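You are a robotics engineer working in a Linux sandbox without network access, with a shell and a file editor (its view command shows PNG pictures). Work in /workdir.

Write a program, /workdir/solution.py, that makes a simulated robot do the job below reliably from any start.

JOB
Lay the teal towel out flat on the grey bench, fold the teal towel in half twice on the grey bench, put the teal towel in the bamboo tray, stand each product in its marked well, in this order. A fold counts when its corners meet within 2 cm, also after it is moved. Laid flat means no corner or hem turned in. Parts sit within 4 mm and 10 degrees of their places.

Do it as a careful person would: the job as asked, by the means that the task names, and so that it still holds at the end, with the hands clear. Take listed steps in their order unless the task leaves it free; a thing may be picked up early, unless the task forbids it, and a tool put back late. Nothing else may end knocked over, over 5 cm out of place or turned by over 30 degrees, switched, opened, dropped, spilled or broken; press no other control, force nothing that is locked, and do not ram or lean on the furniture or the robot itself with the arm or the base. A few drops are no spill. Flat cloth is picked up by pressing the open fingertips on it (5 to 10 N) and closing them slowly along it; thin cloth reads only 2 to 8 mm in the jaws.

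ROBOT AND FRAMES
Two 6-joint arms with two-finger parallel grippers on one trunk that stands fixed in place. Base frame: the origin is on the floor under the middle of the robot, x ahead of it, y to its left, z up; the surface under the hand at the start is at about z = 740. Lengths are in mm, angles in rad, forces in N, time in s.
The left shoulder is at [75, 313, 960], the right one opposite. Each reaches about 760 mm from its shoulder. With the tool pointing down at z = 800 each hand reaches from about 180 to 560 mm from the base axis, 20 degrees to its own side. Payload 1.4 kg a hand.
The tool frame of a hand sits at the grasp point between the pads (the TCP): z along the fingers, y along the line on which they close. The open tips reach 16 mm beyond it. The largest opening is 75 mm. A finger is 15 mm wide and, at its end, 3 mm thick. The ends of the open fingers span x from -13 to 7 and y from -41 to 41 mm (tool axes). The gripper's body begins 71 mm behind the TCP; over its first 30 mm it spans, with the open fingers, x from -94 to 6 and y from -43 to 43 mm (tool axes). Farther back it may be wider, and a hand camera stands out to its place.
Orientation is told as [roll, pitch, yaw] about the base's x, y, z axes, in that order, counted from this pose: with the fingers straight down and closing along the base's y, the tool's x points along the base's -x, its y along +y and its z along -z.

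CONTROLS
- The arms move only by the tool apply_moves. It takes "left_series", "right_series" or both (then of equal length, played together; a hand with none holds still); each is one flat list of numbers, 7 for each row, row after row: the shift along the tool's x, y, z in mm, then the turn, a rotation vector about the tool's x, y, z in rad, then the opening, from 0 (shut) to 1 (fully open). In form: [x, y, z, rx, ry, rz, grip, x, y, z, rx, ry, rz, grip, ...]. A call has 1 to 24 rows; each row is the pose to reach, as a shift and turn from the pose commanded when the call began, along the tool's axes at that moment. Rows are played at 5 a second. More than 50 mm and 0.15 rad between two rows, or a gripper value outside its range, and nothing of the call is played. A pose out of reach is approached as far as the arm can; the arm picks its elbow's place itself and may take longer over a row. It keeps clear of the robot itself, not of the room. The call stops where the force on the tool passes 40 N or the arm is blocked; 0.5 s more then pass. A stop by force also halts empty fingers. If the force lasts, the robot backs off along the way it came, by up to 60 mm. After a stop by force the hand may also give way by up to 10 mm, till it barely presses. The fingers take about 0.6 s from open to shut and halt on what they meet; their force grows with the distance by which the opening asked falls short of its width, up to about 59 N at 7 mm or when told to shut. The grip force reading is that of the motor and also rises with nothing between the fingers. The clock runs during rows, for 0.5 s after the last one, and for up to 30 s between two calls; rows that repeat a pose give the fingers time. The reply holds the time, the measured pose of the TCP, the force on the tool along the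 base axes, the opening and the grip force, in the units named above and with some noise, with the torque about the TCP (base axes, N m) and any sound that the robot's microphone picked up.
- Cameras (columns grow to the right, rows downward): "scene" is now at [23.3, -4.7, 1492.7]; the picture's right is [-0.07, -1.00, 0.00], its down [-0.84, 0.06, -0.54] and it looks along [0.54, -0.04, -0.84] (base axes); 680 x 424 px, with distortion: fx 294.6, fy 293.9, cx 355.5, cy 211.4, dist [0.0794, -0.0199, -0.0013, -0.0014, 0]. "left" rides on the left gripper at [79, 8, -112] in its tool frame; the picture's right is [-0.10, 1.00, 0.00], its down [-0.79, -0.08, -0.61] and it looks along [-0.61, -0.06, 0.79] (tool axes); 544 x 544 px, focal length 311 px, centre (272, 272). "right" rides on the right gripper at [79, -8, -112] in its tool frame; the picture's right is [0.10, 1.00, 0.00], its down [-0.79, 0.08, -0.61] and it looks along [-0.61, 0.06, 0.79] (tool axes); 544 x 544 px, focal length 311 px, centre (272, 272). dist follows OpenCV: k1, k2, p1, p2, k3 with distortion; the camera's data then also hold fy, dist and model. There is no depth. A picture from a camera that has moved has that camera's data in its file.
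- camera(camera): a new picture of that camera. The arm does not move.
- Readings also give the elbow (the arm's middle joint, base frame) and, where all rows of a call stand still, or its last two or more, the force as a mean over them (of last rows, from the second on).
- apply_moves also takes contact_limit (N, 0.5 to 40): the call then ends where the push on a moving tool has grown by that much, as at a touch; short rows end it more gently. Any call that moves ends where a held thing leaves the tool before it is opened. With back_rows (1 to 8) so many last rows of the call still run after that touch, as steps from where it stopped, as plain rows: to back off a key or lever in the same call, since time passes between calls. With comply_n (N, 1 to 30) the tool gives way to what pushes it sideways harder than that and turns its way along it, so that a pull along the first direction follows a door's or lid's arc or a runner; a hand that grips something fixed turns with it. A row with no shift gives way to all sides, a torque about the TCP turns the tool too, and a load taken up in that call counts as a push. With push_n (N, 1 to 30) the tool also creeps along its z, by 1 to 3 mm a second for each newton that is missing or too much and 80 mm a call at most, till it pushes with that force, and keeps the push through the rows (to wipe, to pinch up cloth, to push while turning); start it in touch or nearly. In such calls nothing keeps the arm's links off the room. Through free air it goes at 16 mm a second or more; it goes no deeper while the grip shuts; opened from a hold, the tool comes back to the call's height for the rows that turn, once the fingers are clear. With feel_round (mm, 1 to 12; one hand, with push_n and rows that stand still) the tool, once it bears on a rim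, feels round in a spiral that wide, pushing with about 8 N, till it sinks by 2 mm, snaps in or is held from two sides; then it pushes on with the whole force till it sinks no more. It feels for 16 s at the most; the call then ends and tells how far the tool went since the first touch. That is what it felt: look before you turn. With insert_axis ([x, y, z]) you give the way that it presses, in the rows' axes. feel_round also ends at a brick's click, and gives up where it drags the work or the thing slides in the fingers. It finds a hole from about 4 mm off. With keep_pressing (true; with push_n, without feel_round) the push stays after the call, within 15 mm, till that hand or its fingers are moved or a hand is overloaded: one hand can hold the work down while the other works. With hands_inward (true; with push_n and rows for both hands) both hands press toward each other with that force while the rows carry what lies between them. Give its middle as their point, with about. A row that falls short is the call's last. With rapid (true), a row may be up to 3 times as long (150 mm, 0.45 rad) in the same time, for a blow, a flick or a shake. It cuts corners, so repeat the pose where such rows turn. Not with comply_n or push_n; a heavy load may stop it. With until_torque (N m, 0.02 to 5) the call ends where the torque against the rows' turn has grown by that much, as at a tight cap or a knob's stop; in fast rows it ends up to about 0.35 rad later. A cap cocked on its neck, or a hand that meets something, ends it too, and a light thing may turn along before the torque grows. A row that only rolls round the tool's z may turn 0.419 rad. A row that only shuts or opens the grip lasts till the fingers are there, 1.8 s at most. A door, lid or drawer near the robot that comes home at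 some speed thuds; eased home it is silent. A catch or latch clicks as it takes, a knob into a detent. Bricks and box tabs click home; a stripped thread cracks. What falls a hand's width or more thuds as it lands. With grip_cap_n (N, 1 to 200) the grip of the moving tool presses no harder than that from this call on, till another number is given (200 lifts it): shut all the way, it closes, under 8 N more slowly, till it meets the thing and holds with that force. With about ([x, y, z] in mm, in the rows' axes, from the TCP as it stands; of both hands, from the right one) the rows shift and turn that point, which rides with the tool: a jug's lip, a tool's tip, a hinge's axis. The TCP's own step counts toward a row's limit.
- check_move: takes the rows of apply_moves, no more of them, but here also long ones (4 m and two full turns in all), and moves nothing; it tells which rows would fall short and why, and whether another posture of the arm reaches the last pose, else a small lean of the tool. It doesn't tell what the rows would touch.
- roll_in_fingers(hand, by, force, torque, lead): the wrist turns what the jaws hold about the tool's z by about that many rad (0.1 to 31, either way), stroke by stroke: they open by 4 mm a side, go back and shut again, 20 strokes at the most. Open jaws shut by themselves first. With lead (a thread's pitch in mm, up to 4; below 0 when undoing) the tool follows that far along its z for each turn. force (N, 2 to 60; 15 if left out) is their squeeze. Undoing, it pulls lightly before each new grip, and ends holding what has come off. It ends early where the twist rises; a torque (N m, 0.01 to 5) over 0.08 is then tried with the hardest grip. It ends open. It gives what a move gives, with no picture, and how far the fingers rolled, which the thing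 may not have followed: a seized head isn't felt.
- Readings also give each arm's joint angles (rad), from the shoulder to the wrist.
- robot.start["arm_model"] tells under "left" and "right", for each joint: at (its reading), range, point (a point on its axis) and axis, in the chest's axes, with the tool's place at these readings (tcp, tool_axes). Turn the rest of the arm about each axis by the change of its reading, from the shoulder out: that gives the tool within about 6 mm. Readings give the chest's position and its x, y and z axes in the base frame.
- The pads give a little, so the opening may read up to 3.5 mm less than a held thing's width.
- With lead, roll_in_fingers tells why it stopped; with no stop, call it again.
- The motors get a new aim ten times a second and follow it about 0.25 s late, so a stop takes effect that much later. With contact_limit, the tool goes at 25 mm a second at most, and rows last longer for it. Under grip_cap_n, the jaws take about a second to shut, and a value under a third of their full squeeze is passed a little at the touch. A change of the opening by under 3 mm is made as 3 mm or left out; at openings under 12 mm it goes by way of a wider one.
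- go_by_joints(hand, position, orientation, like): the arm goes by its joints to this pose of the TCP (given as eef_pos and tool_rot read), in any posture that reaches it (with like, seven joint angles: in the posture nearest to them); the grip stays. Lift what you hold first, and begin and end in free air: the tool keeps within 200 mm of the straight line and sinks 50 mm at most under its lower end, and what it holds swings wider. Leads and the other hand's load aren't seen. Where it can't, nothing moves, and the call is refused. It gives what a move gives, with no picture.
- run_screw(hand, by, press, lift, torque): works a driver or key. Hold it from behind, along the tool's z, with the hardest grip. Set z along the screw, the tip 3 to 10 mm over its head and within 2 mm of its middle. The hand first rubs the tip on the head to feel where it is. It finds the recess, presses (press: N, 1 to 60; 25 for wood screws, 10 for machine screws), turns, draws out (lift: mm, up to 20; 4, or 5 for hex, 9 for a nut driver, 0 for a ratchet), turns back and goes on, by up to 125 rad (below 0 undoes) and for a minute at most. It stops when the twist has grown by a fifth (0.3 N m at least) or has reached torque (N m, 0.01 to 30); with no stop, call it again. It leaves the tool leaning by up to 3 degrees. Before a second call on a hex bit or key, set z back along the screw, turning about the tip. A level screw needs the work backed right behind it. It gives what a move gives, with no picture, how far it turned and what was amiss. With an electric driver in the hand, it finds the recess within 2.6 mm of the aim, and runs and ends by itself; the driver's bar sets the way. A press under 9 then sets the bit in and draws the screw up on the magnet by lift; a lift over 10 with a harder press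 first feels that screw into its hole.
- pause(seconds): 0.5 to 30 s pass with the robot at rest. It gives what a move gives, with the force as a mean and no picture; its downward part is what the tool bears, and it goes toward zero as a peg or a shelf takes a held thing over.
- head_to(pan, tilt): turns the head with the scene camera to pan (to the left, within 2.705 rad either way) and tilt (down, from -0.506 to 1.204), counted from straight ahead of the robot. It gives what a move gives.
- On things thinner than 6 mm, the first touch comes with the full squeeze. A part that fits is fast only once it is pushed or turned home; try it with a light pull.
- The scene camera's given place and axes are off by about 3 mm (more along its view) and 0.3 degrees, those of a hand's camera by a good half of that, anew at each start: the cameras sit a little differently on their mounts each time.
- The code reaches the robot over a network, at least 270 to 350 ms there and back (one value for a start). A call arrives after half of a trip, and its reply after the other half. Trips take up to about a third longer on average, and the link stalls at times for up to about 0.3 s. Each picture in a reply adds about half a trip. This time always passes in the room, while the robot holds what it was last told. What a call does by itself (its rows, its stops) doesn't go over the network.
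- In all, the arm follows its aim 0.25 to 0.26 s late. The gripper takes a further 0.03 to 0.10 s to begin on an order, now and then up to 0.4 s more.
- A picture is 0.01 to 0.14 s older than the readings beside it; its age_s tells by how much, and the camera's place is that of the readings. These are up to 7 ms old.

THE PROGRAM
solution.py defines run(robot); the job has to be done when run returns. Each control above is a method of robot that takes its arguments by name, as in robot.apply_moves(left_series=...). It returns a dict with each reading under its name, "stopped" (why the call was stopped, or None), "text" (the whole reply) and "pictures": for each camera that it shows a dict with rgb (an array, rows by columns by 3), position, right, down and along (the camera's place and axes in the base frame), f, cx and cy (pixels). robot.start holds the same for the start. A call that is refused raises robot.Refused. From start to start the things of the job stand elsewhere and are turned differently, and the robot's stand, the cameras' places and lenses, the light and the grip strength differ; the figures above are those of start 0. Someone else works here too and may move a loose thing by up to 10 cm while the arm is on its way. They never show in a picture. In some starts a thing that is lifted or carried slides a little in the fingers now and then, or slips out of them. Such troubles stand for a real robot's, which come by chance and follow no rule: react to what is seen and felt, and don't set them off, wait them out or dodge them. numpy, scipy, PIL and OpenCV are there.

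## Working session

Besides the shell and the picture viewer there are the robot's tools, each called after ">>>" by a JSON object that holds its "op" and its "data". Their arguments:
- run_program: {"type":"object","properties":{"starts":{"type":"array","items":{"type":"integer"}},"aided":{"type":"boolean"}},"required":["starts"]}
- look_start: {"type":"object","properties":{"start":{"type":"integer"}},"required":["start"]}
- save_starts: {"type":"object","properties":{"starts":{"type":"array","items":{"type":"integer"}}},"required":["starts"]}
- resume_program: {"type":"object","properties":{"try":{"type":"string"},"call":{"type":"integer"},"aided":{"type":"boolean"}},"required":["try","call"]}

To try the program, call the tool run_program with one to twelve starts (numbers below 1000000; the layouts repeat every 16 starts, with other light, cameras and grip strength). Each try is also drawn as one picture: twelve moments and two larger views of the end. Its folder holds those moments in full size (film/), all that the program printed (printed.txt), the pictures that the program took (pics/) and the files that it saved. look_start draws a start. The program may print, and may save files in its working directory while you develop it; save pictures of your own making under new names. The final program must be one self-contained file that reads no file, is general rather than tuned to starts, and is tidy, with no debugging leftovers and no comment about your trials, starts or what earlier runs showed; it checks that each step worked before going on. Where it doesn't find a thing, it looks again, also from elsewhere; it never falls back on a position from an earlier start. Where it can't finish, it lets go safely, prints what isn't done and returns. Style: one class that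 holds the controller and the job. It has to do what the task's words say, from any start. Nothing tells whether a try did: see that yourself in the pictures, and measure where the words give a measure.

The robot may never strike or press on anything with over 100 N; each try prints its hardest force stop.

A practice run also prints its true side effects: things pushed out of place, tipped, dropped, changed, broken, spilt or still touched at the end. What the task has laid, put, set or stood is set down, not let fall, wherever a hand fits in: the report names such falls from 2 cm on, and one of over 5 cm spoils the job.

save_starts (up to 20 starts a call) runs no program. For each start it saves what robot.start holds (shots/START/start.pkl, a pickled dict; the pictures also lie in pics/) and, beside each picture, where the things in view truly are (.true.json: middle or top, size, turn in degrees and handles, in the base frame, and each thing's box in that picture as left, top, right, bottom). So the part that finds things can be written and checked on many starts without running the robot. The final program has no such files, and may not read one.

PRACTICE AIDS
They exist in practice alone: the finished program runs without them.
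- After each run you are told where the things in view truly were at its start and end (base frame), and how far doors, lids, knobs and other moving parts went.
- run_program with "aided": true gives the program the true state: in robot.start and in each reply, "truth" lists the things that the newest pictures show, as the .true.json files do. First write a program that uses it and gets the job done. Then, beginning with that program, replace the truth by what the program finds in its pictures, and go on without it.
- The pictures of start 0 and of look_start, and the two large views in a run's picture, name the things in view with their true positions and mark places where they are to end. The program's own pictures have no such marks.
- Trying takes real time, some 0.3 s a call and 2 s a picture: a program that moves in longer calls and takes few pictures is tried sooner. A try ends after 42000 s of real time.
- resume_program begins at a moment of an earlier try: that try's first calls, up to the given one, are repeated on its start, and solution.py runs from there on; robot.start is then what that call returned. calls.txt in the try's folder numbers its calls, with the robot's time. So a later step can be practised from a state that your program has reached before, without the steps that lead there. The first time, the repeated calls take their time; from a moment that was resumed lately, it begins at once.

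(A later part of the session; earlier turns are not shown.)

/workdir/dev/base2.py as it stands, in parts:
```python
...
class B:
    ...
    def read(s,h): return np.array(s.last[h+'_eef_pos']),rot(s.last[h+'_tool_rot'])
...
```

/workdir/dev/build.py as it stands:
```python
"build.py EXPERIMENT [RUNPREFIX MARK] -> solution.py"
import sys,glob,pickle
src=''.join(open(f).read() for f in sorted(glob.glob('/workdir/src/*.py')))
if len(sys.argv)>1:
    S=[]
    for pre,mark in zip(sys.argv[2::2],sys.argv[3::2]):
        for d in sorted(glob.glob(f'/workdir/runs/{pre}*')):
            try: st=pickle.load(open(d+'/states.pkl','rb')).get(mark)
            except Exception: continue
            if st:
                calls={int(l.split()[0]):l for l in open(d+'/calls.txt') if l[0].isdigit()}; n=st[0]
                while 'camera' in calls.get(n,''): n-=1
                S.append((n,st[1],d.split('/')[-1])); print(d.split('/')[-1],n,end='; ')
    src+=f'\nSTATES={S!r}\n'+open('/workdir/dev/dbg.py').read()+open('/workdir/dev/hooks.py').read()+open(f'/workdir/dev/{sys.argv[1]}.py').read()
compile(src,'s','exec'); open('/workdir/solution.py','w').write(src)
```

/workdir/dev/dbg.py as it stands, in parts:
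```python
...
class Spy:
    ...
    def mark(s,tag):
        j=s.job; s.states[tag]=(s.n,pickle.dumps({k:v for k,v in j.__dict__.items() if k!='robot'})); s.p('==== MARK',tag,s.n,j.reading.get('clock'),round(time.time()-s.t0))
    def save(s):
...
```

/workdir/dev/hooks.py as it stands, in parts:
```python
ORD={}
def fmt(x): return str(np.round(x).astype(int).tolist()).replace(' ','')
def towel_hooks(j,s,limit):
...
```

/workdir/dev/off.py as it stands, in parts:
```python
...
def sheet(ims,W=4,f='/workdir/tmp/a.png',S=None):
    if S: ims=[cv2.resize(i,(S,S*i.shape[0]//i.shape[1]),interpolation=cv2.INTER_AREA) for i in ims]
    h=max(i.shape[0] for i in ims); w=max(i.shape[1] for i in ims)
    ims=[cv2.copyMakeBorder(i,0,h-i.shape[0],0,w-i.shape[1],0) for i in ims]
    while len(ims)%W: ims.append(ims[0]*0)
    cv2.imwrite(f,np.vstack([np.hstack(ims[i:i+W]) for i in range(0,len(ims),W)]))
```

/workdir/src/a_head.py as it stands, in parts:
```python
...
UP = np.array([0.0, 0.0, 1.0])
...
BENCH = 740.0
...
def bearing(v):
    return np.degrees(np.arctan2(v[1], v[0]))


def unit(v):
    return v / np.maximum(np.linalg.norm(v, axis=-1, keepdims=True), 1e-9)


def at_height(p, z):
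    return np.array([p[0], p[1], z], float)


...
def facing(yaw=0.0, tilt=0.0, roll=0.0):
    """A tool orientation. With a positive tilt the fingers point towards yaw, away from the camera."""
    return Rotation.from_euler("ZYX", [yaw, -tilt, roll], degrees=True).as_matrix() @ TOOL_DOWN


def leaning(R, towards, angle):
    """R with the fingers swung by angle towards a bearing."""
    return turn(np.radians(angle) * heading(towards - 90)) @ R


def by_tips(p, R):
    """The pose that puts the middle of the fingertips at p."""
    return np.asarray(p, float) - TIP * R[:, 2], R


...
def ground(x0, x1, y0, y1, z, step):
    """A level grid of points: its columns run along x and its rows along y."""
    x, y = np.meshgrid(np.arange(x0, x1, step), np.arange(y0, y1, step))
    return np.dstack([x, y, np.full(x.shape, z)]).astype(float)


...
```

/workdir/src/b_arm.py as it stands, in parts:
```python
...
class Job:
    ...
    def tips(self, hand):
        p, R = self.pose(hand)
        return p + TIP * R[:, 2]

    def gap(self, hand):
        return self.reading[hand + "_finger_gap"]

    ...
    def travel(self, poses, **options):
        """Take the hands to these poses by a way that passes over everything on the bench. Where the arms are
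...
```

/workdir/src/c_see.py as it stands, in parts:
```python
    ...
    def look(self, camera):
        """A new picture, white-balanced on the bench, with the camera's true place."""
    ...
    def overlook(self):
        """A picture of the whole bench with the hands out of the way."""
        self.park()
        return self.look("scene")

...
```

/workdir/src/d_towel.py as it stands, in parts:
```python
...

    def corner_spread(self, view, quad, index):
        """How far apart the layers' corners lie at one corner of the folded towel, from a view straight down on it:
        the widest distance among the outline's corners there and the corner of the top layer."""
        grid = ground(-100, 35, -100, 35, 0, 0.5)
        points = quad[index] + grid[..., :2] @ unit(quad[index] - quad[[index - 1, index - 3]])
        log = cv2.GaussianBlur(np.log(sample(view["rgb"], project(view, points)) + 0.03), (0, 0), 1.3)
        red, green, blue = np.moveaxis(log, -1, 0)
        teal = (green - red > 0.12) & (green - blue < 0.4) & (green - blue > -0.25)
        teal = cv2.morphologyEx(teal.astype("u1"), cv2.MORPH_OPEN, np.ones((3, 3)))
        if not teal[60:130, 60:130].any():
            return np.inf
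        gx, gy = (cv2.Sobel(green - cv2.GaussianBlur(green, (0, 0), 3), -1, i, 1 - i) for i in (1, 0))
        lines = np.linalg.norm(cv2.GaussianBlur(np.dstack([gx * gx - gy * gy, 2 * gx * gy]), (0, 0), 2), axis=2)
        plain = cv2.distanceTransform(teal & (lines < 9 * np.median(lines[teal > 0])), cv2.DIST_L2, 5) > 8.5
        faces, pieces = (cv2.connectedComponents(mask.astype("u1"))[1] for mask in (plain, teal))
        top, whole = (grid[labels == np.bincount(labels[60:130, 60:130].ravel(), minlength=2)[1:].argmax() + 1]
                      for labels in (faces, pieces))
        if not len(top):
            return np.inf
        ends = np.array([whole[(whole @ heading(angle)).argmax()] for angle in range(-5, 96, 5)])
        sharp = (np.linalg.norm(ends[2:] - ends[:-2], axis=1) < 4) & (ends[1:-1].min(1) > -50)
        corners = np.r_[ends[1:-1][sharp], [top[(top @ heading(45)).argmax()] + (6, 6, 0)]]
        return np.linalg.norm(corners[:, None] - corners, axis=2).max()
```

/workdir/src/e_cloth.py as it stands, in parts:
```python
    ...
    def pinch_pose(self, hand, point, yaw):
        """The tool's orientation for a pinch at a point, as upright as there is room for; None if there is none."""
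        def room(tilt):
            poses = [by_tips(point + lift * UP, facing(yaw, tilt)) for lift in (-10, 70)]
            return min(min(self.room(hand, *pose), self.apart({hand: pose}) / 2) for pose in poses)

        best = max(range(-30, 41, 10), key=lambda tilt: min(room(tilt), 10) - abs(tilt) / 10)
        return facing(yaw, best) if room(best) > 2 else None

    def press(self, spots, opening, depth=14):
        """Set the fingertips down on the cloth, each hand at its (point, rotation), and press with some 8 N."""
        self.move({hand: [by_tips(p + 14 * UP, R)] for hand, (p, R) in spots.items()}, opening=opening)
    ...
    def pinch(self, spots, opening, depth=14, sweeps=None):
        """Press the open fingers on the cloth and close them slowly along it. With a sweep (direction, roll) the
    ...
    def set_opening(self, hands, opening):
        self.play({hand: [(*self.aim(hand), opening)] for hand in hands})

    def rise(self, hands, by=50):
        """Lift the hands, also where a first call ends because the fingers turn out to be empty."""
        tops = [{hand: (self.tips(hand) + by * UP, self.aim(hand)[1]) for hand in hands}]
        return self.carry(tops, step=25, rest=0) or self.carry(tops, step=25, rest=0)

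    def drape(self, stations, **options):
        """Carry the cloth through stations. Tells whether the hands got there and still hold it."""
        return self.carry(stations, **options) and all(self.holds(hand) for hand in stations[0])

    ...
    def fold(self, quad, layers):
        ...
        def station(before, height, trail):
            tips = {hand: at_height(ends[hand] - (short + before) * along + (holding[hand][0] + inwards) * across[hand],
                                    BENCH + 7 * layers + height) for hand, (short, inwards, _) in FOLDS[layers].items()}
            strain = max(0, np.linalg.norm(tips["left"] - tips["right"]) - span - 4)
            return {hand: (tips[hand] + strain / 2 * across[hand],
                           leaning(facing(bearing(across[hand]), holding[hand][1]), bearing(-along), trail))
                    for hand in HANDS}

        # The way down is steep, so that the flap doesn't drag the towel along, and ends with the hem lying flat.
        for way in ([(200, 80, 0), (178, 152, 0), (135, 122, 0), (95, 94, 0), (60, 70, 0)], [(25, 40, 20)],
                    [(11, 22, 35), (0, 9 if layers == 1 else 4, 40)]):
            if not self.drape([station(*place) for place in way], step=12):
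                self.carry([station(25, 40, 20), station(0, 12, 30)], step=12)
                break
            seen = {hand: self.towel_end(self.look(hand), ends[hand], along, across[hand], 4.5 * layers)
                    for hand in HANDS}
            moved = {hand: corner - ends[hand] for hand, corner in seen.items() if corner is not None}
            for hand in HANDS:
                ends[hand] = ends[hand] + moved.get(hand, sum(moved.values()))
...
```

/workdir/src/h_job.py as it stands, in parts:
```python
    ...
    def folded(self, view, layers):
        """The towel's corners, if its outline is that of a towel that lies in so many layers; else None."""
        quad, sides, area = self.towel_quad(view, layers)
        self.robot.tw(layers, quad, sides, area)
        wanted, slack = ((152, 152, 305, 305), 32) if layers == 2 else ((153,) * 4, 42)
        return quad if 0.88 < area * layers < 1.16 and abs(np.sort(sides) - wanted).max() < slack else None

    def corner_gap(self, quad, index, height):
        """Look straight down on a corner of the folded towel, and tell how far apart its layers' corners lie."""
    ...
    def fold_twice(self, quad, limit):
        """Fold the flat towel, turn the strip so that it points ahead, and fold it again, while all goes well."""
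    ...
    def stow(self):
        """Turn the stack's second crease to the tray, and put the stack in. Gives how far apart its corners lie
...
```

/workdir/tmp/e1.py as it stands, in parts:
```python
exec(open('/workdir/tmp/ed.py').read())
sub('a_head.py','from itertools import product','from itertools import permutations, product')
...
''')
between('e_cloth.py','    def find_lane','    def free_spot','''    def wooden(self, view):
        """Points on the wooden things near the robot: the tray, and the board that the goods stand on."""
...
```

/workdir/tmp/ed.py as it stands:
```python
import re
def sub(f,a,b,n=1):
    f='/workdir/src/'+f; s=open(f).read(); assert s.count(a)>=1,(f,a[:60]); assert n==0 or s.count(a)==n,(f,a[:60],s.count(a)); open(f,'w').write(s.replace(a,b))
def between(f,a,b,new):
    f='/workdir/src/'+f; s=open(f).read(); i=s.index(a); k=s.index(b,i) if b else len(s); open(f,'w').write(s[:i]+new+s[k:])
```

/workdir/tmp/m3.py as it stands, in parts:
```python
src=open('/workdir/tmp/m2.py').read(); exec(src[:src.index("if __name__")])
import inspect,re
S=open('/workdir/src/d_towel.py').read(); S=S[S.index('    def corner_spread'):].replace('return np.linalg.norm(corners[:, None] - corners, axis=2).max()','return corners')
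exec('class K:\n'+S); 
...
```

View /workdir/tmp/a.png

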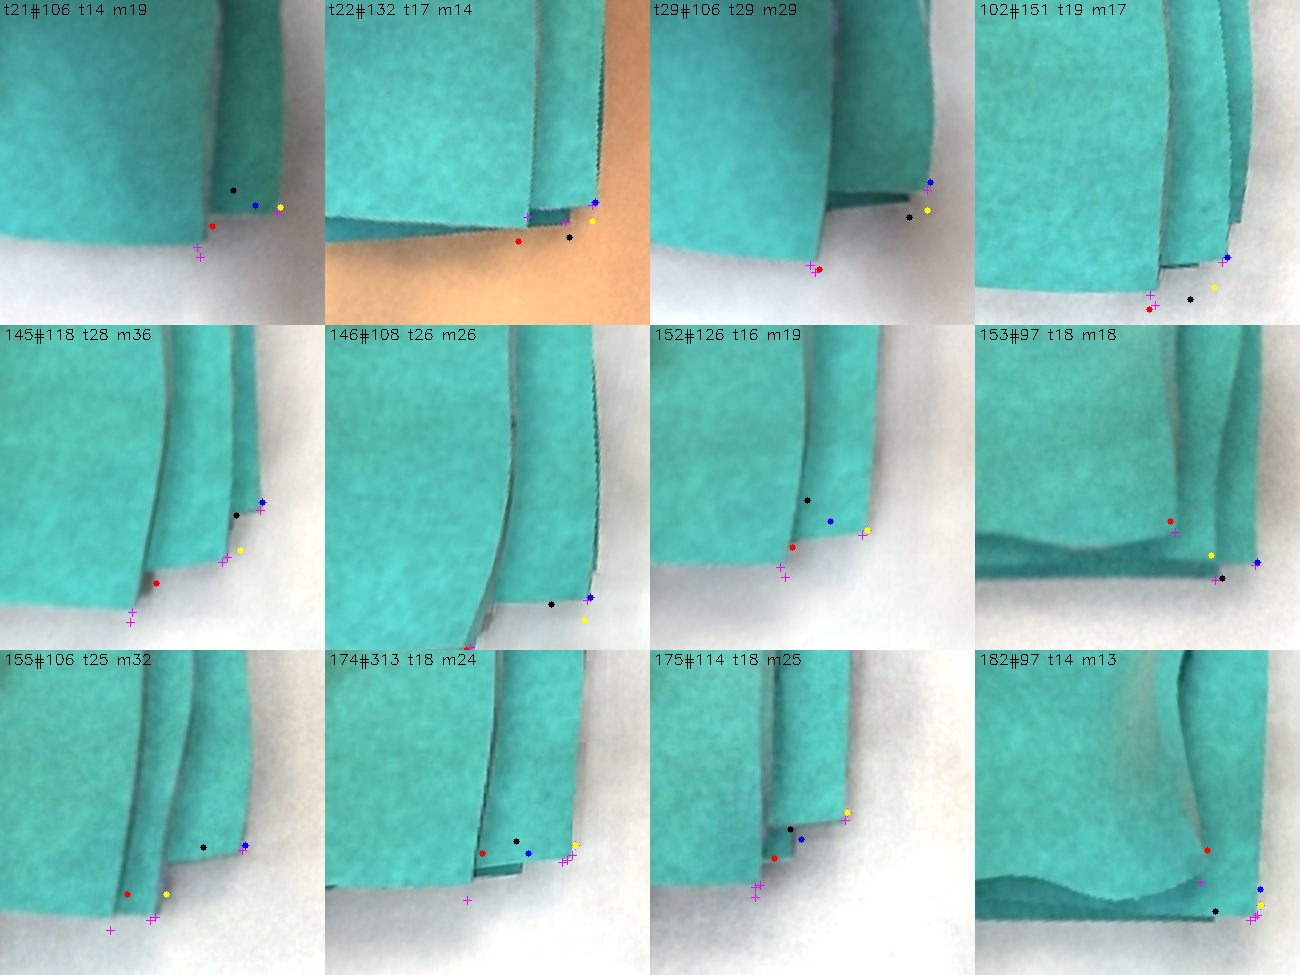

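```bash
cd /workdir && cat > tmp/m4.py <<'E'
src=open('/workdir/tmp/m3.py').read(); exec(src[:src.rindex("if __name__")])
G=[x for x in G if x['t']<31 and x['P'][2,0]<20]
for x in G: x['C']=K().corner_spread(x['view'],x['q'],3)
t=np.array([x['t'] for x in G]); res=[]
def meas(x,du,dv,su,sv):
    C=x['C'].copy(); C[-1,:2]+=(du-6,dv-6); C=C*[su,sv,0]; return np.linalg.norm(C[:,None]-C,axis=2).max()
for du,dv,su,sv in product((4,5,6,7,8,9),(2,3,4,5,6,7),(.85,.9,.95,1),(.6,.7,.8,.9,1)):
    m=np.array([meas(x,du,dv,su,sv) for x in G]); res.append((round((m-t).std(),2),round((m-t).mean(),2),du,dv,su,sv))
res.sort(); print(len(G)); print(*res[:10],sep='\n'); print([r for r in res if r[2:]==(6,6,1,1)])
best=min(res,key=lambda r:r[0]**2+r[1]**2); print(best)
print(sorted((round(x['t']),round(meas(x,*best[2:]))) for x in G))
E
python3 tmp/m4.py | sed 's/np.float64//g'
```

```text
81
((1.54), (-0.86), 6, 3, 0.85, 0.8)
((1.54), (-0.86), 6, 4, 0.85, 0.8)
((1.56), (-1.8), 7, 4, 0.85, 0.7)
((1.56), (-1.21), 6, 4, 0.85, 0.7)
((1.57), (-1.8), 7, 3, 0.85, 0.7)
((1.57), (-1.78), 7, 5, 0.85, 0.7)
((1.57), (-1.22), 6, 3, 0.85, 0.7)
((1.57), (-0.81), 6, 5, 0.85, 0.8)
((1.58), (-1.17), 6, 5, 0.85, 0.7)
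((1.58), (-0.84), 6, 2, 0.85, 0.8)
[((2.1), (3.07), 6, 6, 1, 1)]
((1.58), (-0.27), 5, 3, 0.85, 0.8)
[(13, 13), (13, 14), (13, 15), (14, 13), (14, 15), (14, 15), (15, 14), (15, 15), (15, 16), (15, 16), (15, 17), (16, 14), (16, 16), (16, 16), (16, 17), (17, 12), (17, 15), (17, 15), (17, 17), (17, 17), (17, 17), (17, 19), (18, 17), (18, 17), (18, 18), (18, 19), (18, 20), (18, 20), (19, 14), (19, 15), (19, 18), (19, 19), (19, 19), (19, 19), (19, 20), (20, 19), (20, 20), (20, 20), (20, 20), (20, 21), (20, 21), (20, 22), (21, 20), (21, 21), (21, 21), (21, 22), (21, 23), (22, 20), (22, 23), (22, 24), (23, 22), (23, 22), (23, 22), (23, 22), (23, 22), (23, 24), (23, 24), (23, 24), (23, 25), (24, 22), (24, 23), (24, 23), (24, 24), (24, 25), (25, 24), (25, 24), (25, 24), (25, 26), (25, 27), (26, 22), (26, 26), (26, 27), (27, 26), (27, 27), (28, 24), (28, 27), (28, 28), (28, 29), (29, 24), (29, 28), (30, 30)]
```

```bash
cd /workdir && ls dev tmp/*.md *.md 2>/dev/null; wc -l dev/x*.py | tail -30; grep -il "tent\|ridge\|halve\|middle lift" dev/*.py src_bak*/*.py | head; for i in 8 9 10 11 12 13 15 16 17 18 19 20 21 23; do echo "--- x$i: $(grep -o 'j\.[a-z_]*(' dev/x$i.py | sort -u | tr -d '\n' | sed 's/j\.//g')"; done; grep -n "MARK tw" runs/076_start{178,181,182,184,175}/out.txt | awk -F: '{print $1,$3}' | awk '!s[$1]++'
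```

```text
dev:
base.py
base2.py
build.py
cache_held.py
caddy.py
clear.py
dbg.py
e1.py
e2.py
e3.py
e4.py
e5.py
e6.py
e7.py
ends.py
f1tab.py
flog.sh
geo.py
grid.py
hands.py
held.py
heldeval.py
hooks.py
ins.py
kin.py
lay.py
mont.py
off.py
peeks.py
pfind.py
pplan.py
rolls.py
seq.py
showheld.py
showlook.py
showsight.py
sighteval.py
tabs.py
top.py
track.py
trackstat.py
v1.py
v2.py
v3.py
v4.py
v5.py
v6.py
wlog.py
x1.py
x10.py
x11.py
x12.py
x13.py
x14.py
x15.py
x16.py
x17.py
x18.py
x19.py
x2.py
x20.py
x21.py
x22.py
x23.py
x24.py
x25.py
x3.py
x4.py
x5.py
x6.py
x7.py
x8.py
x9.py
zoom.py
   26 dev/x1.py
   32 dev/x10.py
   23 dev/x11.py
   29 dev/x12.py
    7 dev/x13.py
   23 dev/x14.py
   49 dev/x15.py
   54 dev/x16.py
   12 dev/x17.py
   19 dev/x18.py
   33 dev/x19.py
   22 dev/x2.py
   67 dev/x20.py
   85 dev/x21.py
    5 dev/x22.py
   51 dev/x23.py
   26 dev/x24.py
   27 dev/x25.py
   12 dev/x3.py
   14 dev/x4.py
   27 dev/x5.py
   15 dev/x6.py
   10 dev/x7.py
   23 dev/x8.py
   14 dev/x9.py
  705 total
--- x8: drape(look(park(pinch(rise(set_opening(slide(tips(towel_quad(travel(
--- x9: aim(carry(drape(gap(look(pinch(rise(set_opening(smooth(station(tips(travel(
--- x10: calibrate(find_lane(fold(lay_flat(overlook(put_in_tray(slide(stroke(towel_quad(
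--- x11: carry(look(overlook(set_opening(take_edge(tips(towel_end(towel_quad(
--- x12: aim(carry(drape(let_go(look(overlook(press(rise(slide(station(take_edge(tips(towel_quad(travel(
--- x13: calibrate(look(overlook(travel(viewpoint(
--- x15: calibrate(carry(find_lane(fold(lay_flat(look(overlook(park(pose(put_in_tray(slide(station(stroke(towel_quad(travel(
--- x16: calibrate(carry(find_lane(fold(lay_flat(look(overlook(park(pose(put_in_tray(slide(spread(station(stroke(towel_quad(travel(
--- x17: calibrate(find_lane(overlook(redrape(smooth(spread(towel_corners(towel_quad(
--- x18: carry(gap(let_go(look(overlook(take_edge(tips(towel_quad(
--- x19: calibrate(do_towel(
--- x20: calibrate(drape(find_lane(fold_twice(folded(gap(lay_flat(let_go(look(overlook(pinch(station(stroke(survey(take_edge(tips(towel_corners(towel_quad(travel(
--- x21: aim(calibrate(carry(drape(find_lane(fold_twice(folded(gap(lay_flat(let_go(look(overlook(pinch_pose(slide(spread(stroke(survey(take_corner(take_edge(tips(towel_corners(towel_quad(
--- x23: calibrate(corner_spread(drape(find_lane(fold_twice(folded(gap(lay_flat(let_go(look(overlook(pinchable(slide(spread(survey(take_edge(tips(towel_quad(travel(viewpoint(
runs/076_start178/out.txt ==== MARK tw62 62 142.2 337
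runs/076_start181/out.txt ==== MARK tw102 102 248.1 561
runs/076_start182/out.txt ==== MARK tw62 62 144.9 339
runs/076_start184/out.txt ==== MARK tw62 62 141.0 330
runs/076_start175/out.txt ==== MARK tw69 69 170.7 407
```

```bash
cd /workdir && cat dev/x8.py dev/x9.py dev/x12.py; ls runs | awk -F_ '{print $1}' | uniq | tr '\n' ' '; grep -l "x8\|def main" runs/0[23]*/solution.py | head -0; for d in runs/0[1-4]*; do if diff -q <(tail -23 $d/solution.py) <(tail -23 dev/x8.py) >/dev/null 2>&1; then echo $d; cat $d/printed.txt | cut -c1-300; fi; done
```

```text
def tw(j,s,tag,park=True):
    if park: j.park()
    v=j.look('scene'); t=s.truth['teal towel']; c=np.array(t['own_corners']); q,a=j.towel_quad(v,752); s.mark(tag)
    D=np.linalg.norm(c[:,None]-c,axis=-1)[np.triu_indices(4,1)]
    print(tag,t['lies_open'],np.sort(D).astype(int),t['top_z'],end=' | '); return q
def grab(j,mid,inward,ins,gap,roll,z=756):
    p=at_height(mid+ins*heading(inward),z); R=leaning(facing(wrapped(inward-90+20)-20 if abs(wrapped(inward-110))<90 else inward+90),inward,roll)
    j.travel({'right':by_tips(p+60*UP,R)},opening=gap); j.look('right'); j.pinch({'right':(p,R)},gap,18,{'right':heading(inward)}); j.look('right'); return R
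def main(j,s):
    q=tw(j,s,'f2'); tray=j.things['tray']; T=at_height(tray,745); ty=(tray[2]+45)%90-45; H='right'
    if MODE=='turn':
        c=at_height(q.mean(0),756); a=bearing(q[1]-q[0]); j.slide(H,(c,125),(np.array([350,-130,756.]),125-180-a+ty/2)); q=tw(j,s,'turned')
    if MODE in('low','turn'):
        inward=bearing(q[1]-q[0])+90; R=grab(j,q[:2].mean(0) if MODE=='turn' else .65*q[0]+.35*q[1],inward,20,60,15); p=j.tips(H); R2=leaning(facing(ty),ty+90,30)
        E=T-55*heading(ty+90)-(0 if MODE=='turn' else 24)*heading(ty)
        ok=j.drape([{H:(at_height(p,790),R)},{H:(at_height(T+110*heading(ty+90)+E-T+55*heading(ty+90),815),R2)}],step=12); j.look('scene')
        ok=j.drape([{H:(at_height(E+25*heading(ty+90),805),R2)},{H:(at_height(E,765),R2)}],step=12); j.look('scene')
    if MODE=='hang':
        inward=bearing(q[1]-q[0])-90; R=grab(j,q[2:].mean(0),inward,18,60,12); p=j.tips(H); u=heading(inward); w=heading(ty-90)
        def st(o,z,l): return {H:(at_height(T+(o-55)*w,z),leaning(facing(ty),ty-90,l))}
        ok=j.drape([{H:(at_height(p,785),R)},{H:(at_height(p+50*u,850),R)},{H:(at_height(p+110*u,915),R)},st(150,925,25)],step=12,rest=3); j.look('scene')
        ok=j.drape([st(135,880,30),st(60,815,35),st(0,768,35)],step=12); j.look('scene')
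    j.set_opening([H],55); j.rise([H],70); tw(j,s,'tray')
def corners(j,s):
    j.look('scene'); return np.array(s.truth['teal towel']['own_corners'])
def main(j,s):
    seed=int(STATE[2].split('start')[1]); c=corners(j,s); I={'left':(2,3),'right':(1,0)}
    V=[(4,19,1),(8,17,1),(4,24,1),(1,19,1),(6,19,1),(4,19,0),(12,17,1),(6,15,1),(6,22,1),(8,19,0)]
    for k,(roll,d,pl) in enumerate(V):
        u=unit(at_height(c[[0,3]].mean(0)-c[[1,2]].mean(0),0)); A=bearing(-u); W={h:heading(A-90*SIDE[h]) for h in HANDS}
        def spots(z): return {h:(at_height(c[I[h][0]]+d*u+16*W[h],744+z),leaning(facing(A-90*SIDE[h]),A+180,roll)) for h in HANDS}
        j.travel(j.station(spots(50)),opening=42) if k==0 else j.carry([spots(40)],opening=42)
        j.pinch({h:(p+TIP*R[:,2],R) for h,(p,R) in j.station(spots(0)).items()},42,14,{h:u*pl for h in HANDS}); g={h:j.gap(h) for h in HANDS}; T={h:j.tips(h) for h in HANDS}; Q={h:j.aim(h)[1] for h in HANDS}
        j.drape([{h:(T[h]+z*UP+e*u,Q[h]) for h in HANDS} for z,e in((25,5),(70,50))],step=14); c1=corners(j,s)
        for h in HANDS: s.p('STUDY',h[0],roll,d,pl,'gap',g[h],j.gap(h),'corner',(c1[I[h][0]]-j.tips(h)).round(),'s',(315-(T[h]-c1[I[h][1]])@-u).round(),'drag',(c1-c)[I[h][1],0])
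        j.carry([{h:(T[h]+12*UP-5*u,Q[h]) for h in HANDS}],step=14); j.set_opening(HANDS,42); j.rise(HANDS,40); c=corners(j,s)
        if c[[0,3],0].max()>250 or s.truth['teal towel']['lies_open']<.95: j.smooth(c); c=corners(j,s); j.travel(j.station(spots(50)),opening=42)
def offs(s,tag,yaw):
    c=np.array(s.truth['teal towel']['own_corners'])[ORDER]; d=(c[1:]-c[0])[:,:2]@np.array([heading(yaw)[:2],heading(yaw+90)[:2]]).T
    print(tag,str(d.round().astype(int).tolist()).replace(' ',''),int(np.linalg.norm(c[:,None,:2]-c[:,:2],axis=-1).max()),end=' | ')
def main(j,s):
    global ORDER
    q,_,_=j.towel_quad(j.overlook(),3); ORDER=np.argsort(np.array(s.truth['teal towel']['own_corners'])[:,2]); offs(s,'start',0)
    if ROT:
        c=at_height(q.mean(0),758); a=bearing(q[1]+q[2]-q[0]-q[3]); j.slide('right',(c,a+35-ROT/2),(np.array([365,j.lane+15,758.]),35+ROT/2)); q,_,_=j.towel_quad(j.overlook(),3); offs(s,'rot',0)
    PINCHES[4]=PIN
    along, across = unit(q[3] - q[0]), unit(q[1] - q[0])
    h=j.take_edge({"right": (q[0], along, across)}, 4); offs(s,'rise',0)
    tray = j.things["tray"]; yaw = (tray[2] + 45) % 90 - 45; p0=j.tips('right')
    for w in WAY:
        if w[0]=='h': st=[(at_height(p0+w[1]*along,w[2]),leaning(facing(bearing(across)),bearing(along),w[3]))]
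        else: st=[(at_height(tray, z) + back * heading(yaw + 90) + (h["right"][0] - 78) * heading(yaw), leaning(facing(yaw), yaw + 90, lean)) for back,z,lean in w]
        j.drape([{'right':x} for x in st],step=12); offs(s,'',0 if w[0]=='h' else yaw)
    j.let_go(['right'],55); j.overlook(); offs(s,'end',yaw)
    if SQ:
        q,_,_=j.towel_quad(j.look('scene'),3); u,v=heading(yaw+90),heading(yaw+180); T=at_height(tray,0)
        c=np.array(s.truth['teal towel']['own_corners']); du=114-((c-T)@u).max(); dv=114-((c-T)@v).max(); print(round(du),round(dv))
        p=at_height(q.mean(0),764)-SQ[0]*u; R=facing(yaw-90)
        j.travel(j.station({'right':(p+45*UP,R)}),opening=OPEN); j.press({'right':(p,R)},OPEN,9); z=j.aim('right')[0][2]-TIP
        for a,b in SQ[1]:
            j.carry([{'right':(at_height(p+(du+a)*u+(dv+b)*v,z),R)}],step=6); offs(s,'push',yaw)
        j.rise(['right'],60); offs(s,'up',yaw); j.robot.pause(seconds=3); j.overlook(); offs(s,'end',yaw)
WAY=[('h',10,835,0),[(130,850,0)],[(45,860,0)],[(8,850,0)],[(-15,820,10)],[(-35,790,20),(-45,765,25)]]
ROT=-90
PIN=(18,76,66,14,22,0)
SQ=None
002 003 004 005 006 007 008 009 010 011 012 013 014 015 016 017 018 019 020 021 022 023 024 025 026 027 028 029 030 031 032 033 034 035 036 037 038 039 040 041 042 043 044 045 046 047 048 049 050 051 052 053 054 055 056 057 058 059 060 061 062 063 064 065 066 067 068 069 070 071 072 073 074 075 076 077 078 
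```

```bash
cd /workdir && cat > dev/x26.py <<'E'
def main(j,s):
    towel_hooks(j,s,9999)
    q=j.folded(j.overlook(),2); c=np.array(s.truth['teal towel']['own_corners'])
    r=np.argsort(c[:,1]); R=sorted(r[:2],key=lambda i:c[i,2]); Lf=sorted(r[2:],key=lambda i:c[i,2]); O=[R[1],R[0],Lf[0],Lf[1]]
    along=unit(q[2]+q[3]-q[0]-q[1]); across=np.cross(along,UP); F=np.array([along,across,UP]).T
    def show(tag,cam='scene'):
        j.look(cam); c=np.array(s.truth['teal towel']['own_corners'])[O]
        print(tag,fmt((c[0]-j.tips('right'))@F),fmt((c[1:]-c[0])@F),end='|')
    mid=at_height(q.mean(0),BENCH+9); yaw=bearing(across); R=facing(yaw)
    print(fmt((c[O]-mid)@F))
    j.travel({'right':by_tips(mid+60*UP,R)},opening=OPENING); j.look('right')
    j.pinch({'right':(mid,R)},OPENING,DEPTH); show('pinch%.1f'%j.gap('right'),'right')
    for way in WAYS:
        j.drape([{'right':(at_height(mid+a*along,BENCH+z),leaning(R,bearing(along),l))} for a,z,l in way],step=12); show('\nw%.1f'%j.gap('right'))
    j.set_opening(['right'],55); j.rise(['right'],60); j.overlook(); show('\nend')
    c=np.array(s.truth['teal towel']['own_corners']); print(round(np.linalg.norm(c[:,None,:2]-c[:,:2],axis=-1).max()))
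OPENING=66; DEPTH=16
WAYS=[[(0,80,0)],[(0,185,0)],[(100,185,0),(30,125,10)],[(-40,65,25),(-70,24,40)]]
E
python3 dev/build.py x26 076_start184 tw62 076_start175 tw69 && echo OK
```

```text
076_start184 61; 076_start175 68; OK
```

>>> {"op": "resume_program", "data": {"try": "076_start184", "call": 61, "aided": true}}

```text
start 184: the program ran to its end; ended at 179 s after 20 calls; force stops 0; side effects: none; picture: runs/079_start184/film.png
truly, at the start (base frame, mm): teal towel middle [404.0, 1.0, 758.0], its own corners [[280.0, -23.0, 743.0], [403.0, -98.0, 743.0], [526.0, -28.0, 743.0], [370.0, 110.0, 743.0]], 35% lying open; grey bench top [600.0, -55.0, 740.0], turned -90.0 degrees; facial tray top [355.0, -404.0, 745.0], turned -66.0 degrees; facial caddy middle [671.0, 267.0, 750.0], turned -167.0 degrees; small cleanser bottle middle [465.0, 250.0, 792.0], turned -95.0 degrees; small toner bottle middle [458.0, 182.0, 788.0], turned -95.0 degrees; small serum bottle middle [471.0, 318.0, 781.0], turned -95.0 degrees; small mask jar middle [391.0, 189.0, 769.0], turned -95.0 degrees; small cream jar middle [403.0, 324.0, 768.0], turned -95.0 degrees; small eye gel vial middle [397.0, 256.0, 776.0], turned -95.0 degrees; goods board middle [431.0, 253.0, 744.0], turned -95.0 degrees; bamboo tray middle [355.0, -404.0, 751.0], turned -66.0 degrees
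truly, at the end (base frame, mm): teal towel middle [354.0, -73.0, 754.0], its own corners [[284.0, 10.0, 743.0], [308.0, -28.0, 742.0], [270.0, -17.0, 763.0], [283.0, 14.0, 752.0]], 27% lying open; grey bench top [600.0, -55.0, 740.0], turned -90.0 degrees; facial tray top [355.0, -404.0, 745.0], turned -66.0 degrees; facial caddy middle [671.0, 267.0, 750.0], turned -167.0 degrees; small cleanser bottle middle [465.0, 250.0, 792.0], turned -95.0 degrees; small toner bottle middle [458.0, 182.0, 788.0], turned -95.0 degrees; small serum bottle middle [471.0, 318.0, 781.0], turned -95.0 degrees; small mask jar middle [391.0, 189.0, 769.0], turned -95.0 degrees; small cream jar middle [403.0, 324.0, 768.0], turned -95.0 degrees; small eye gel vial middle [397.0, 256.0, 776.0], turned -95.0 degrees; bamboo tray middle [355.0, -404.0, 751.0], turned -66.0 degrees; goods board middle [431.0, 253.0, 744.0], turned -95.0 degrees
[[-158,-71,14],[-159,-76,1],[155,-75,-5],[147,-67,0]]
pinch7.8 [-132,-71,18] [[0,-6,-13],[263,-6,-17],[251,2,-14]]|
w7.6 [-102,-71,-55] [[0,-3,-11],[200,-12,-13],[184,-7,-11]]|
w7.6 [-18,-59,-140] [[16,-15,-4],[36,-14,-1],[47,-26,41]]|
w7.6 [5,-52,-119] [[40,-21,0],[46,-20,5],[20,-36,23]]|
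w7.5 [96,-51,-23] [[37,-25,1],[40,-26,11],[10,-38,21]]|
end [443,36,-201] [[37,-25,1],[41,-26,10],[10,-38,21]]|49
```

```bash
cd /workdir && cat > tmp/pv.py <<'E'
exec(open('/workdir/dev/off.py').read())
ims=[]
for r in sys.argv[1:]:
  for x in sorted(glob.glob(f'/workdir/runs/{r}*/pics/*.png')):
    im=cv2.imread(x)
    if 'scene' in x: im=cv2.resize(im[130:330,250:450],(544,544),interpolation=cv2.INTER_CUBIC)
    ims.append(im)
sheet(ims,4,S=400)
E
python3 tmp/pv.py 079
```

```text
(no output)
```

View /workdir/tmp/a.png

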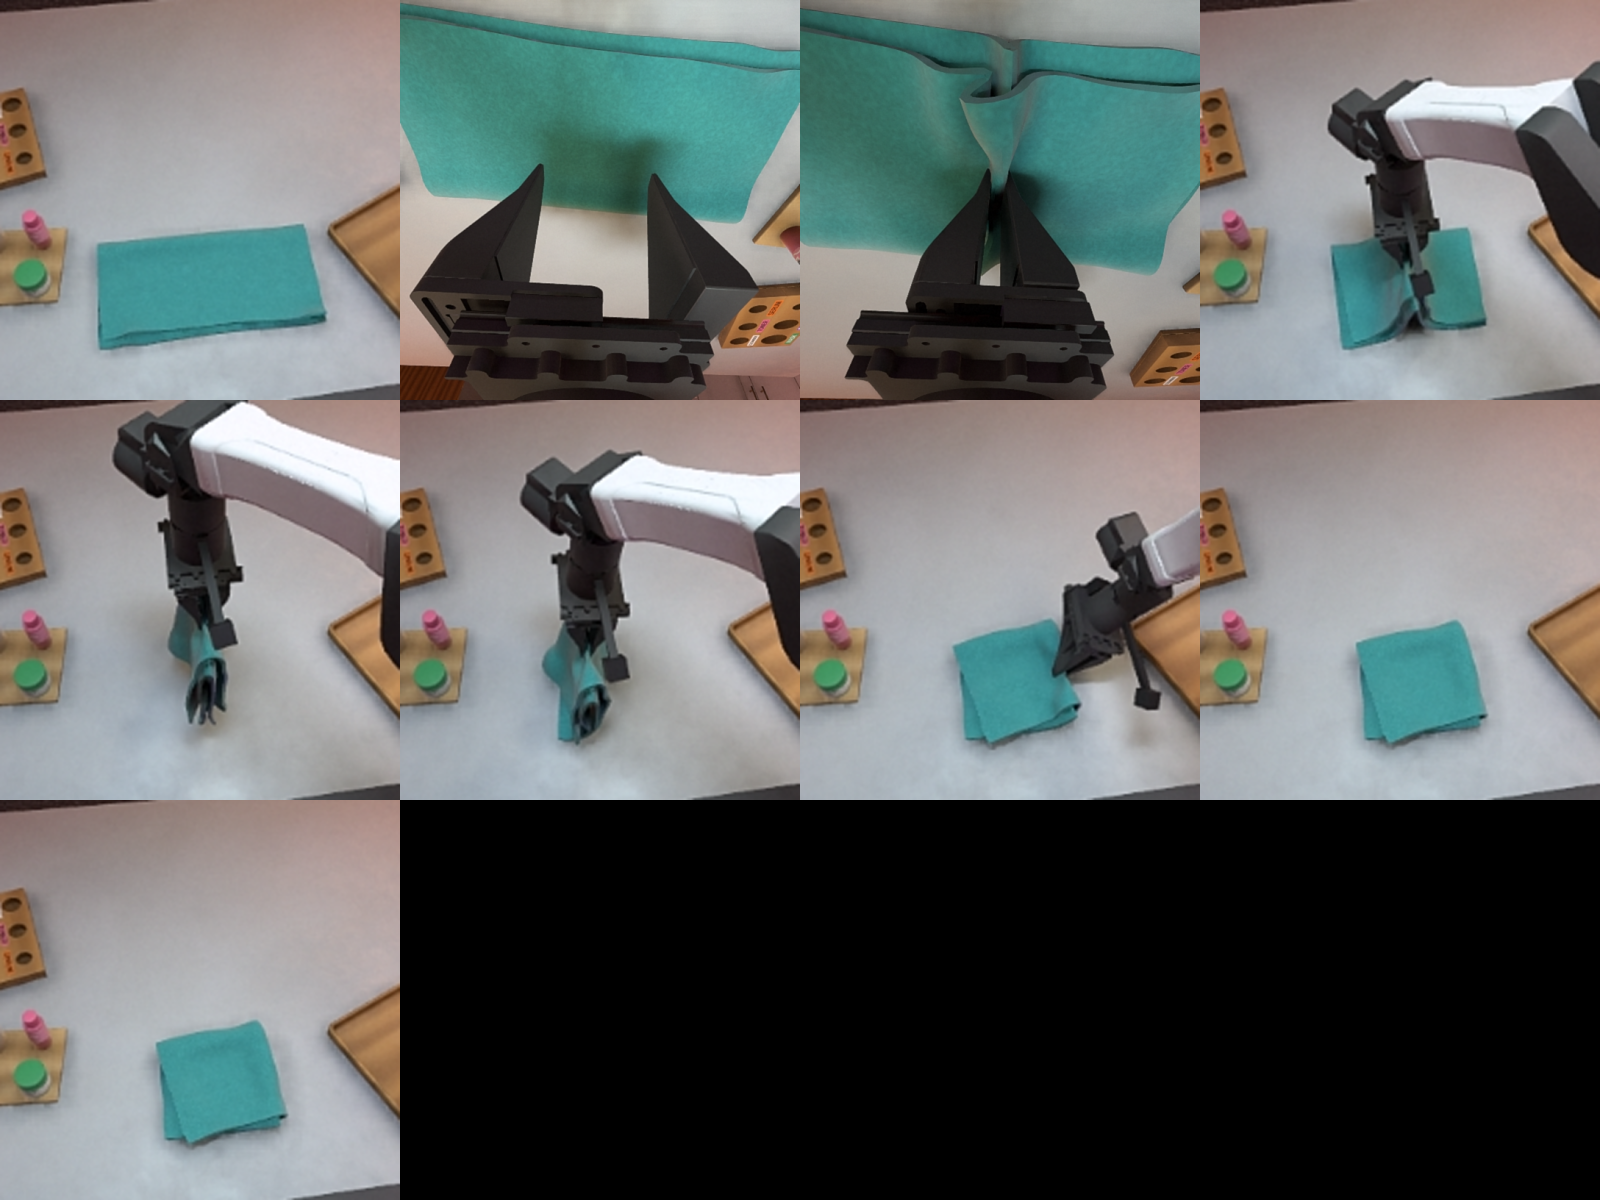

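```bash
cd /workdir && python3 - <<'E'
exec(open('/workdir/tmp/ed.py').read())
sub('e_cloth.py','''        # The way down is steep, so that the flap doesn't drag the towel along, and ends with the hem lying flat.
        for way in ([(200, 80, 0), (178, 152, 0), (135, 122, 0), (95, 94, 0), (60, 70, 0)], [(25, 40, 20)],
''','''        # A strip is first lifted clear and laid back, which shares its inner layer's spare length between both ends.
        up = [(200, 80, 0)] + [(90, 250, 0), (-20, 310, 0), (-62, 300, 0), (13, 255, 0)] * (layers == 2)
        # The way down is steep, so that the flap doesn't drag the towel along, and ends with the hem lying flat.
        for way in ([*up, (178, 152, 0), (135, 122, 0), (95, 94, 0), (60, 70, 0)], [(25, 40, 20)],
''')
between('d_towel.py','    def corner_spread','        grid = ground(-100','''    def corner_spread(self, view, quad, index):
        """How far apart the layers' corners look at one corner of the folded towel, from a view straight down on it:
        the widest distance among the outline's corners there and the corner of the top layer."""
''')
sub('d_towel.py','+ (6, 6, 0)]]','+ (5.5, 3.5, 0)]]')
sub('d_towel.py','''else None


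    def corner_spread''','''else None

    def corner_spread''')
E
cat > dev/x27.py <<'E'
def main(j,s):
    towel_hooks(j,s,9999)
    j.corner_gap,cg=(lambda q,i,h:s.gap(i,h,0) or 0),j.corner_gap
    fold=j.fold; j.fold=lambda q,l:l==2 and fold(q,l)
    drape=j.drape
    def d(st,**k):
        if len(st)>8:
            for a,b in((0,4),(4,6)):
                drape(st[a:b],**k); j.look('scene'); c=np.array(s.truth['teal towel']['own_corners'])[ORD['o']]; print('up',fmt(c[0]),fmt(c[1]-c[0]),fmt(c[2]-c[3]),end='|')
            st=st[6:]
        return drape(st,**k)
    j.drape=d
    j.fold_twice(None,99); j.corner_gap=cg
    q=j.folded(j.overlook(),4); j.corner_gap(q,3,BENCH+17); j.stow()
E
python3 dev/build.py x27 076_start184 tw62 076_start175 tw69 && echo OK
```

```text
076_start184 61; 076_start175 68; OK
```

>>> {"op": "resume_program", "data": {"try": "076_start184", "call": 61, "aided": true}}

```text
start 184: the program ran to its end; ended at 142 s after 1 calls; force stops 0; side effects: none; picture: runs/080_start184/film.png
truly, at the start (base frame, mm): teal towel middle [404.0, 1.0, 758.0], its own corners [[280.0, -23.0, 743.0], [403.0, -98.0, 743.0], [526.0, -28.0, 743.0], [370.0, 110.0, 743.0]], 35% lying open; grey bench top [600.0, -55.0, 740.0], turned -90.0 degrees; facial tray top [355.0, -404.0, 745.0], turned -66.0 degrees; facial caddy middle [671.0, 267.0, 750.0], turned -167.0 degrees; small cleanser bottle middle [465.0, 250.0, 792.0], turned -95.0 degrees; small toner bottle middle [458.0, 182.0, 788.0], turned -95.0 degrees; small serum bottle middle [471.0, 318.0, 781.0], turned -95.0 degrees; small mask jar middle [391.0, 189.0, 769.0], turned -95.0 degrees; small cream jar middle [403.0, 324.0, 768.0], turned -95.0 degrees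; small eye gel vial middle [397.0, 256.0, 776.0], turned -95.0 degrees; goods board middle [431.0, 253.0, 744.0], turned -95.0 degrees; bamboo tray middle [355.0, -404.0, 751.0], turned -66.0 degrees
truly, at the end (base frame, mm): teal towel middle [359.0, -56.0, 746.0], its own corners [[278.0, -211.0, 750.0], [284.0, -210.0, 763.0], [295.0, 95.0, 749.0], [287.0, 103.0, 744.0]], 53% lying open; grey bench top [600.0, -55.0, 740.0], turned -90.0 degrees; facial tray top [355.0, -404.0, 745.0], turned -66.0 degrees; facial caddy middle [671.0, 267.0, 750.0], turned -167.0 degrees; small cleanser bottle middle [465.0, 250.0, 792.0], turned -95.0 degrees; small toner bottle middle [458.0, 182.0, 788.0], turned -95.0 degrees; small serum bottle middle [471.0, 318.0, 781.0], turned -95.0 degrees; small mask jar middle [391.0, 189.0, 769.0], turned -95.0 degrees; small cream jar middle [403.0, 324.0, 768.0], turned -95.0 degrees; small eye gel vial middle [397.0, 256.0, 776.0], turned -95.0 degrees; bamboo tray middle [355.0, -404.0, 751.0], turned -66.0 degrees; goods board middle [431.0, 253.0, 744.0], turned -95.0 degrees
EXC AttributeError("Can't get local object 'main.<locals>.<lambda>'")
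```

```bash
cd /workdir && sed -i "s/for k,v in j.__dict__.items() if k!='robot'/for k,v in j.__dict__.items() if k!='robot' and not callable(v)/" dev/dbg.py && python3 dev/build.py x27 076_start184 tw62 076_start175 tw69 && echo OK
```

```text
076_start184 61; 076_start175 68; OK
```

>>> {"op": "resume_program", "data": {"try": "076_start184", "call": 61, "aided": true}}

```text
start 184: the program ran to its end; ended at 281 s after 61 calls; force stops 0; side effects: none; picture: runs/081_start184/film.png
truly, at the start (base frame, mm): teal towel middle [404.0, 1.0, 758.0], its own corners [[280.0, -23.0, 743.0], [403.0, -98.0, 743.0], [526.0, -28.0, 743.0], [370.0, 110.0, 743.0]], 35% lying open; grey bench top [600.0, -55.0, 740.0], turned -90.0 degrees; facial tray top [355.0, -404.0, 745.0], turned -66.0 degrees; facial caddy middle [671.0, 267.0, 750.0], turned -167.0 degrees; small cleanser bottle middle [465.0, 250.0, 792.0], turned -95.0 degrees; small toner bottle middle [458.0, 182.0, 788.0], turned -95.0 degrees; small serum bottle middle [471.0, 318.0, 781.0], turned -95.0 degrees; small mask jar middle [391.0, 189.0, 769.0], turned -95.0 degrees; small cream jar middle [403.0, 324.0, 768.0], turned -95.0 degrees; small eye gel vial middle [397.0, 256.0, 776.0], turned -95.0 degrees; goods board middle [431.0, 253.0, 744.0], turned -95.0 degrees; bamboo tray middle [355.0, -404.0, 751.0], turned -66.0 degrees
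truly, at the end (base frame, mm): teal towel middle [358.0, -409.0, 758.0], its own corners [[388.0, -313.0, 749.0], [389.0, -307.0, 758.0], [375.0, -305.0, 759.0], [393.0, -314.0, 767.0]], 27% lying open; grey bench top [600.0, -55.0, 740.0], turned -90.0 degrees; facial tray top [355.0, -404.0, 745.0], turned -66.0 degrees; facial caddy middle [671.0, 267.0, 750.0], turned -167.0 degrees; small cleanser bottle middle [465.0, 250.0, 792.0], turned -95.0 degrees; small toner bottle middle [458.0, 182.0, 788.0], turned -95.0 degrees; small serum bottle middle [471.0, 318.0, 781.0], turned -95.0 degrees; small mask jar middle [391.0, 189.0, 769.0], turned -95.0 degrees; small cream jar middle [403.0, 324.0, 768.0], turned -95.0 degrees; small eye gel vial middle [397.0, 256.0, 776.0], turned -95.0 degrees; bamboo tray middle [355.0, -404.0, 751.0], turned -66.0 degrees; goods board middle [431.0, 253.0, 744.0], turned -95.0 degrees
f1 [[-1,-6],[-8,-8]] m0 m0|up [250,-92,752] [-23,2,8] [-1,-12,-1]|up [279,-78,746] [-5,1,16] [0,-12,-2]| [[6,3],[11,-8],[-6,-1]] 18 m22|TRAY[1,-12] [[5,4],[13,-7],[-3,4]] 20 m23|
```

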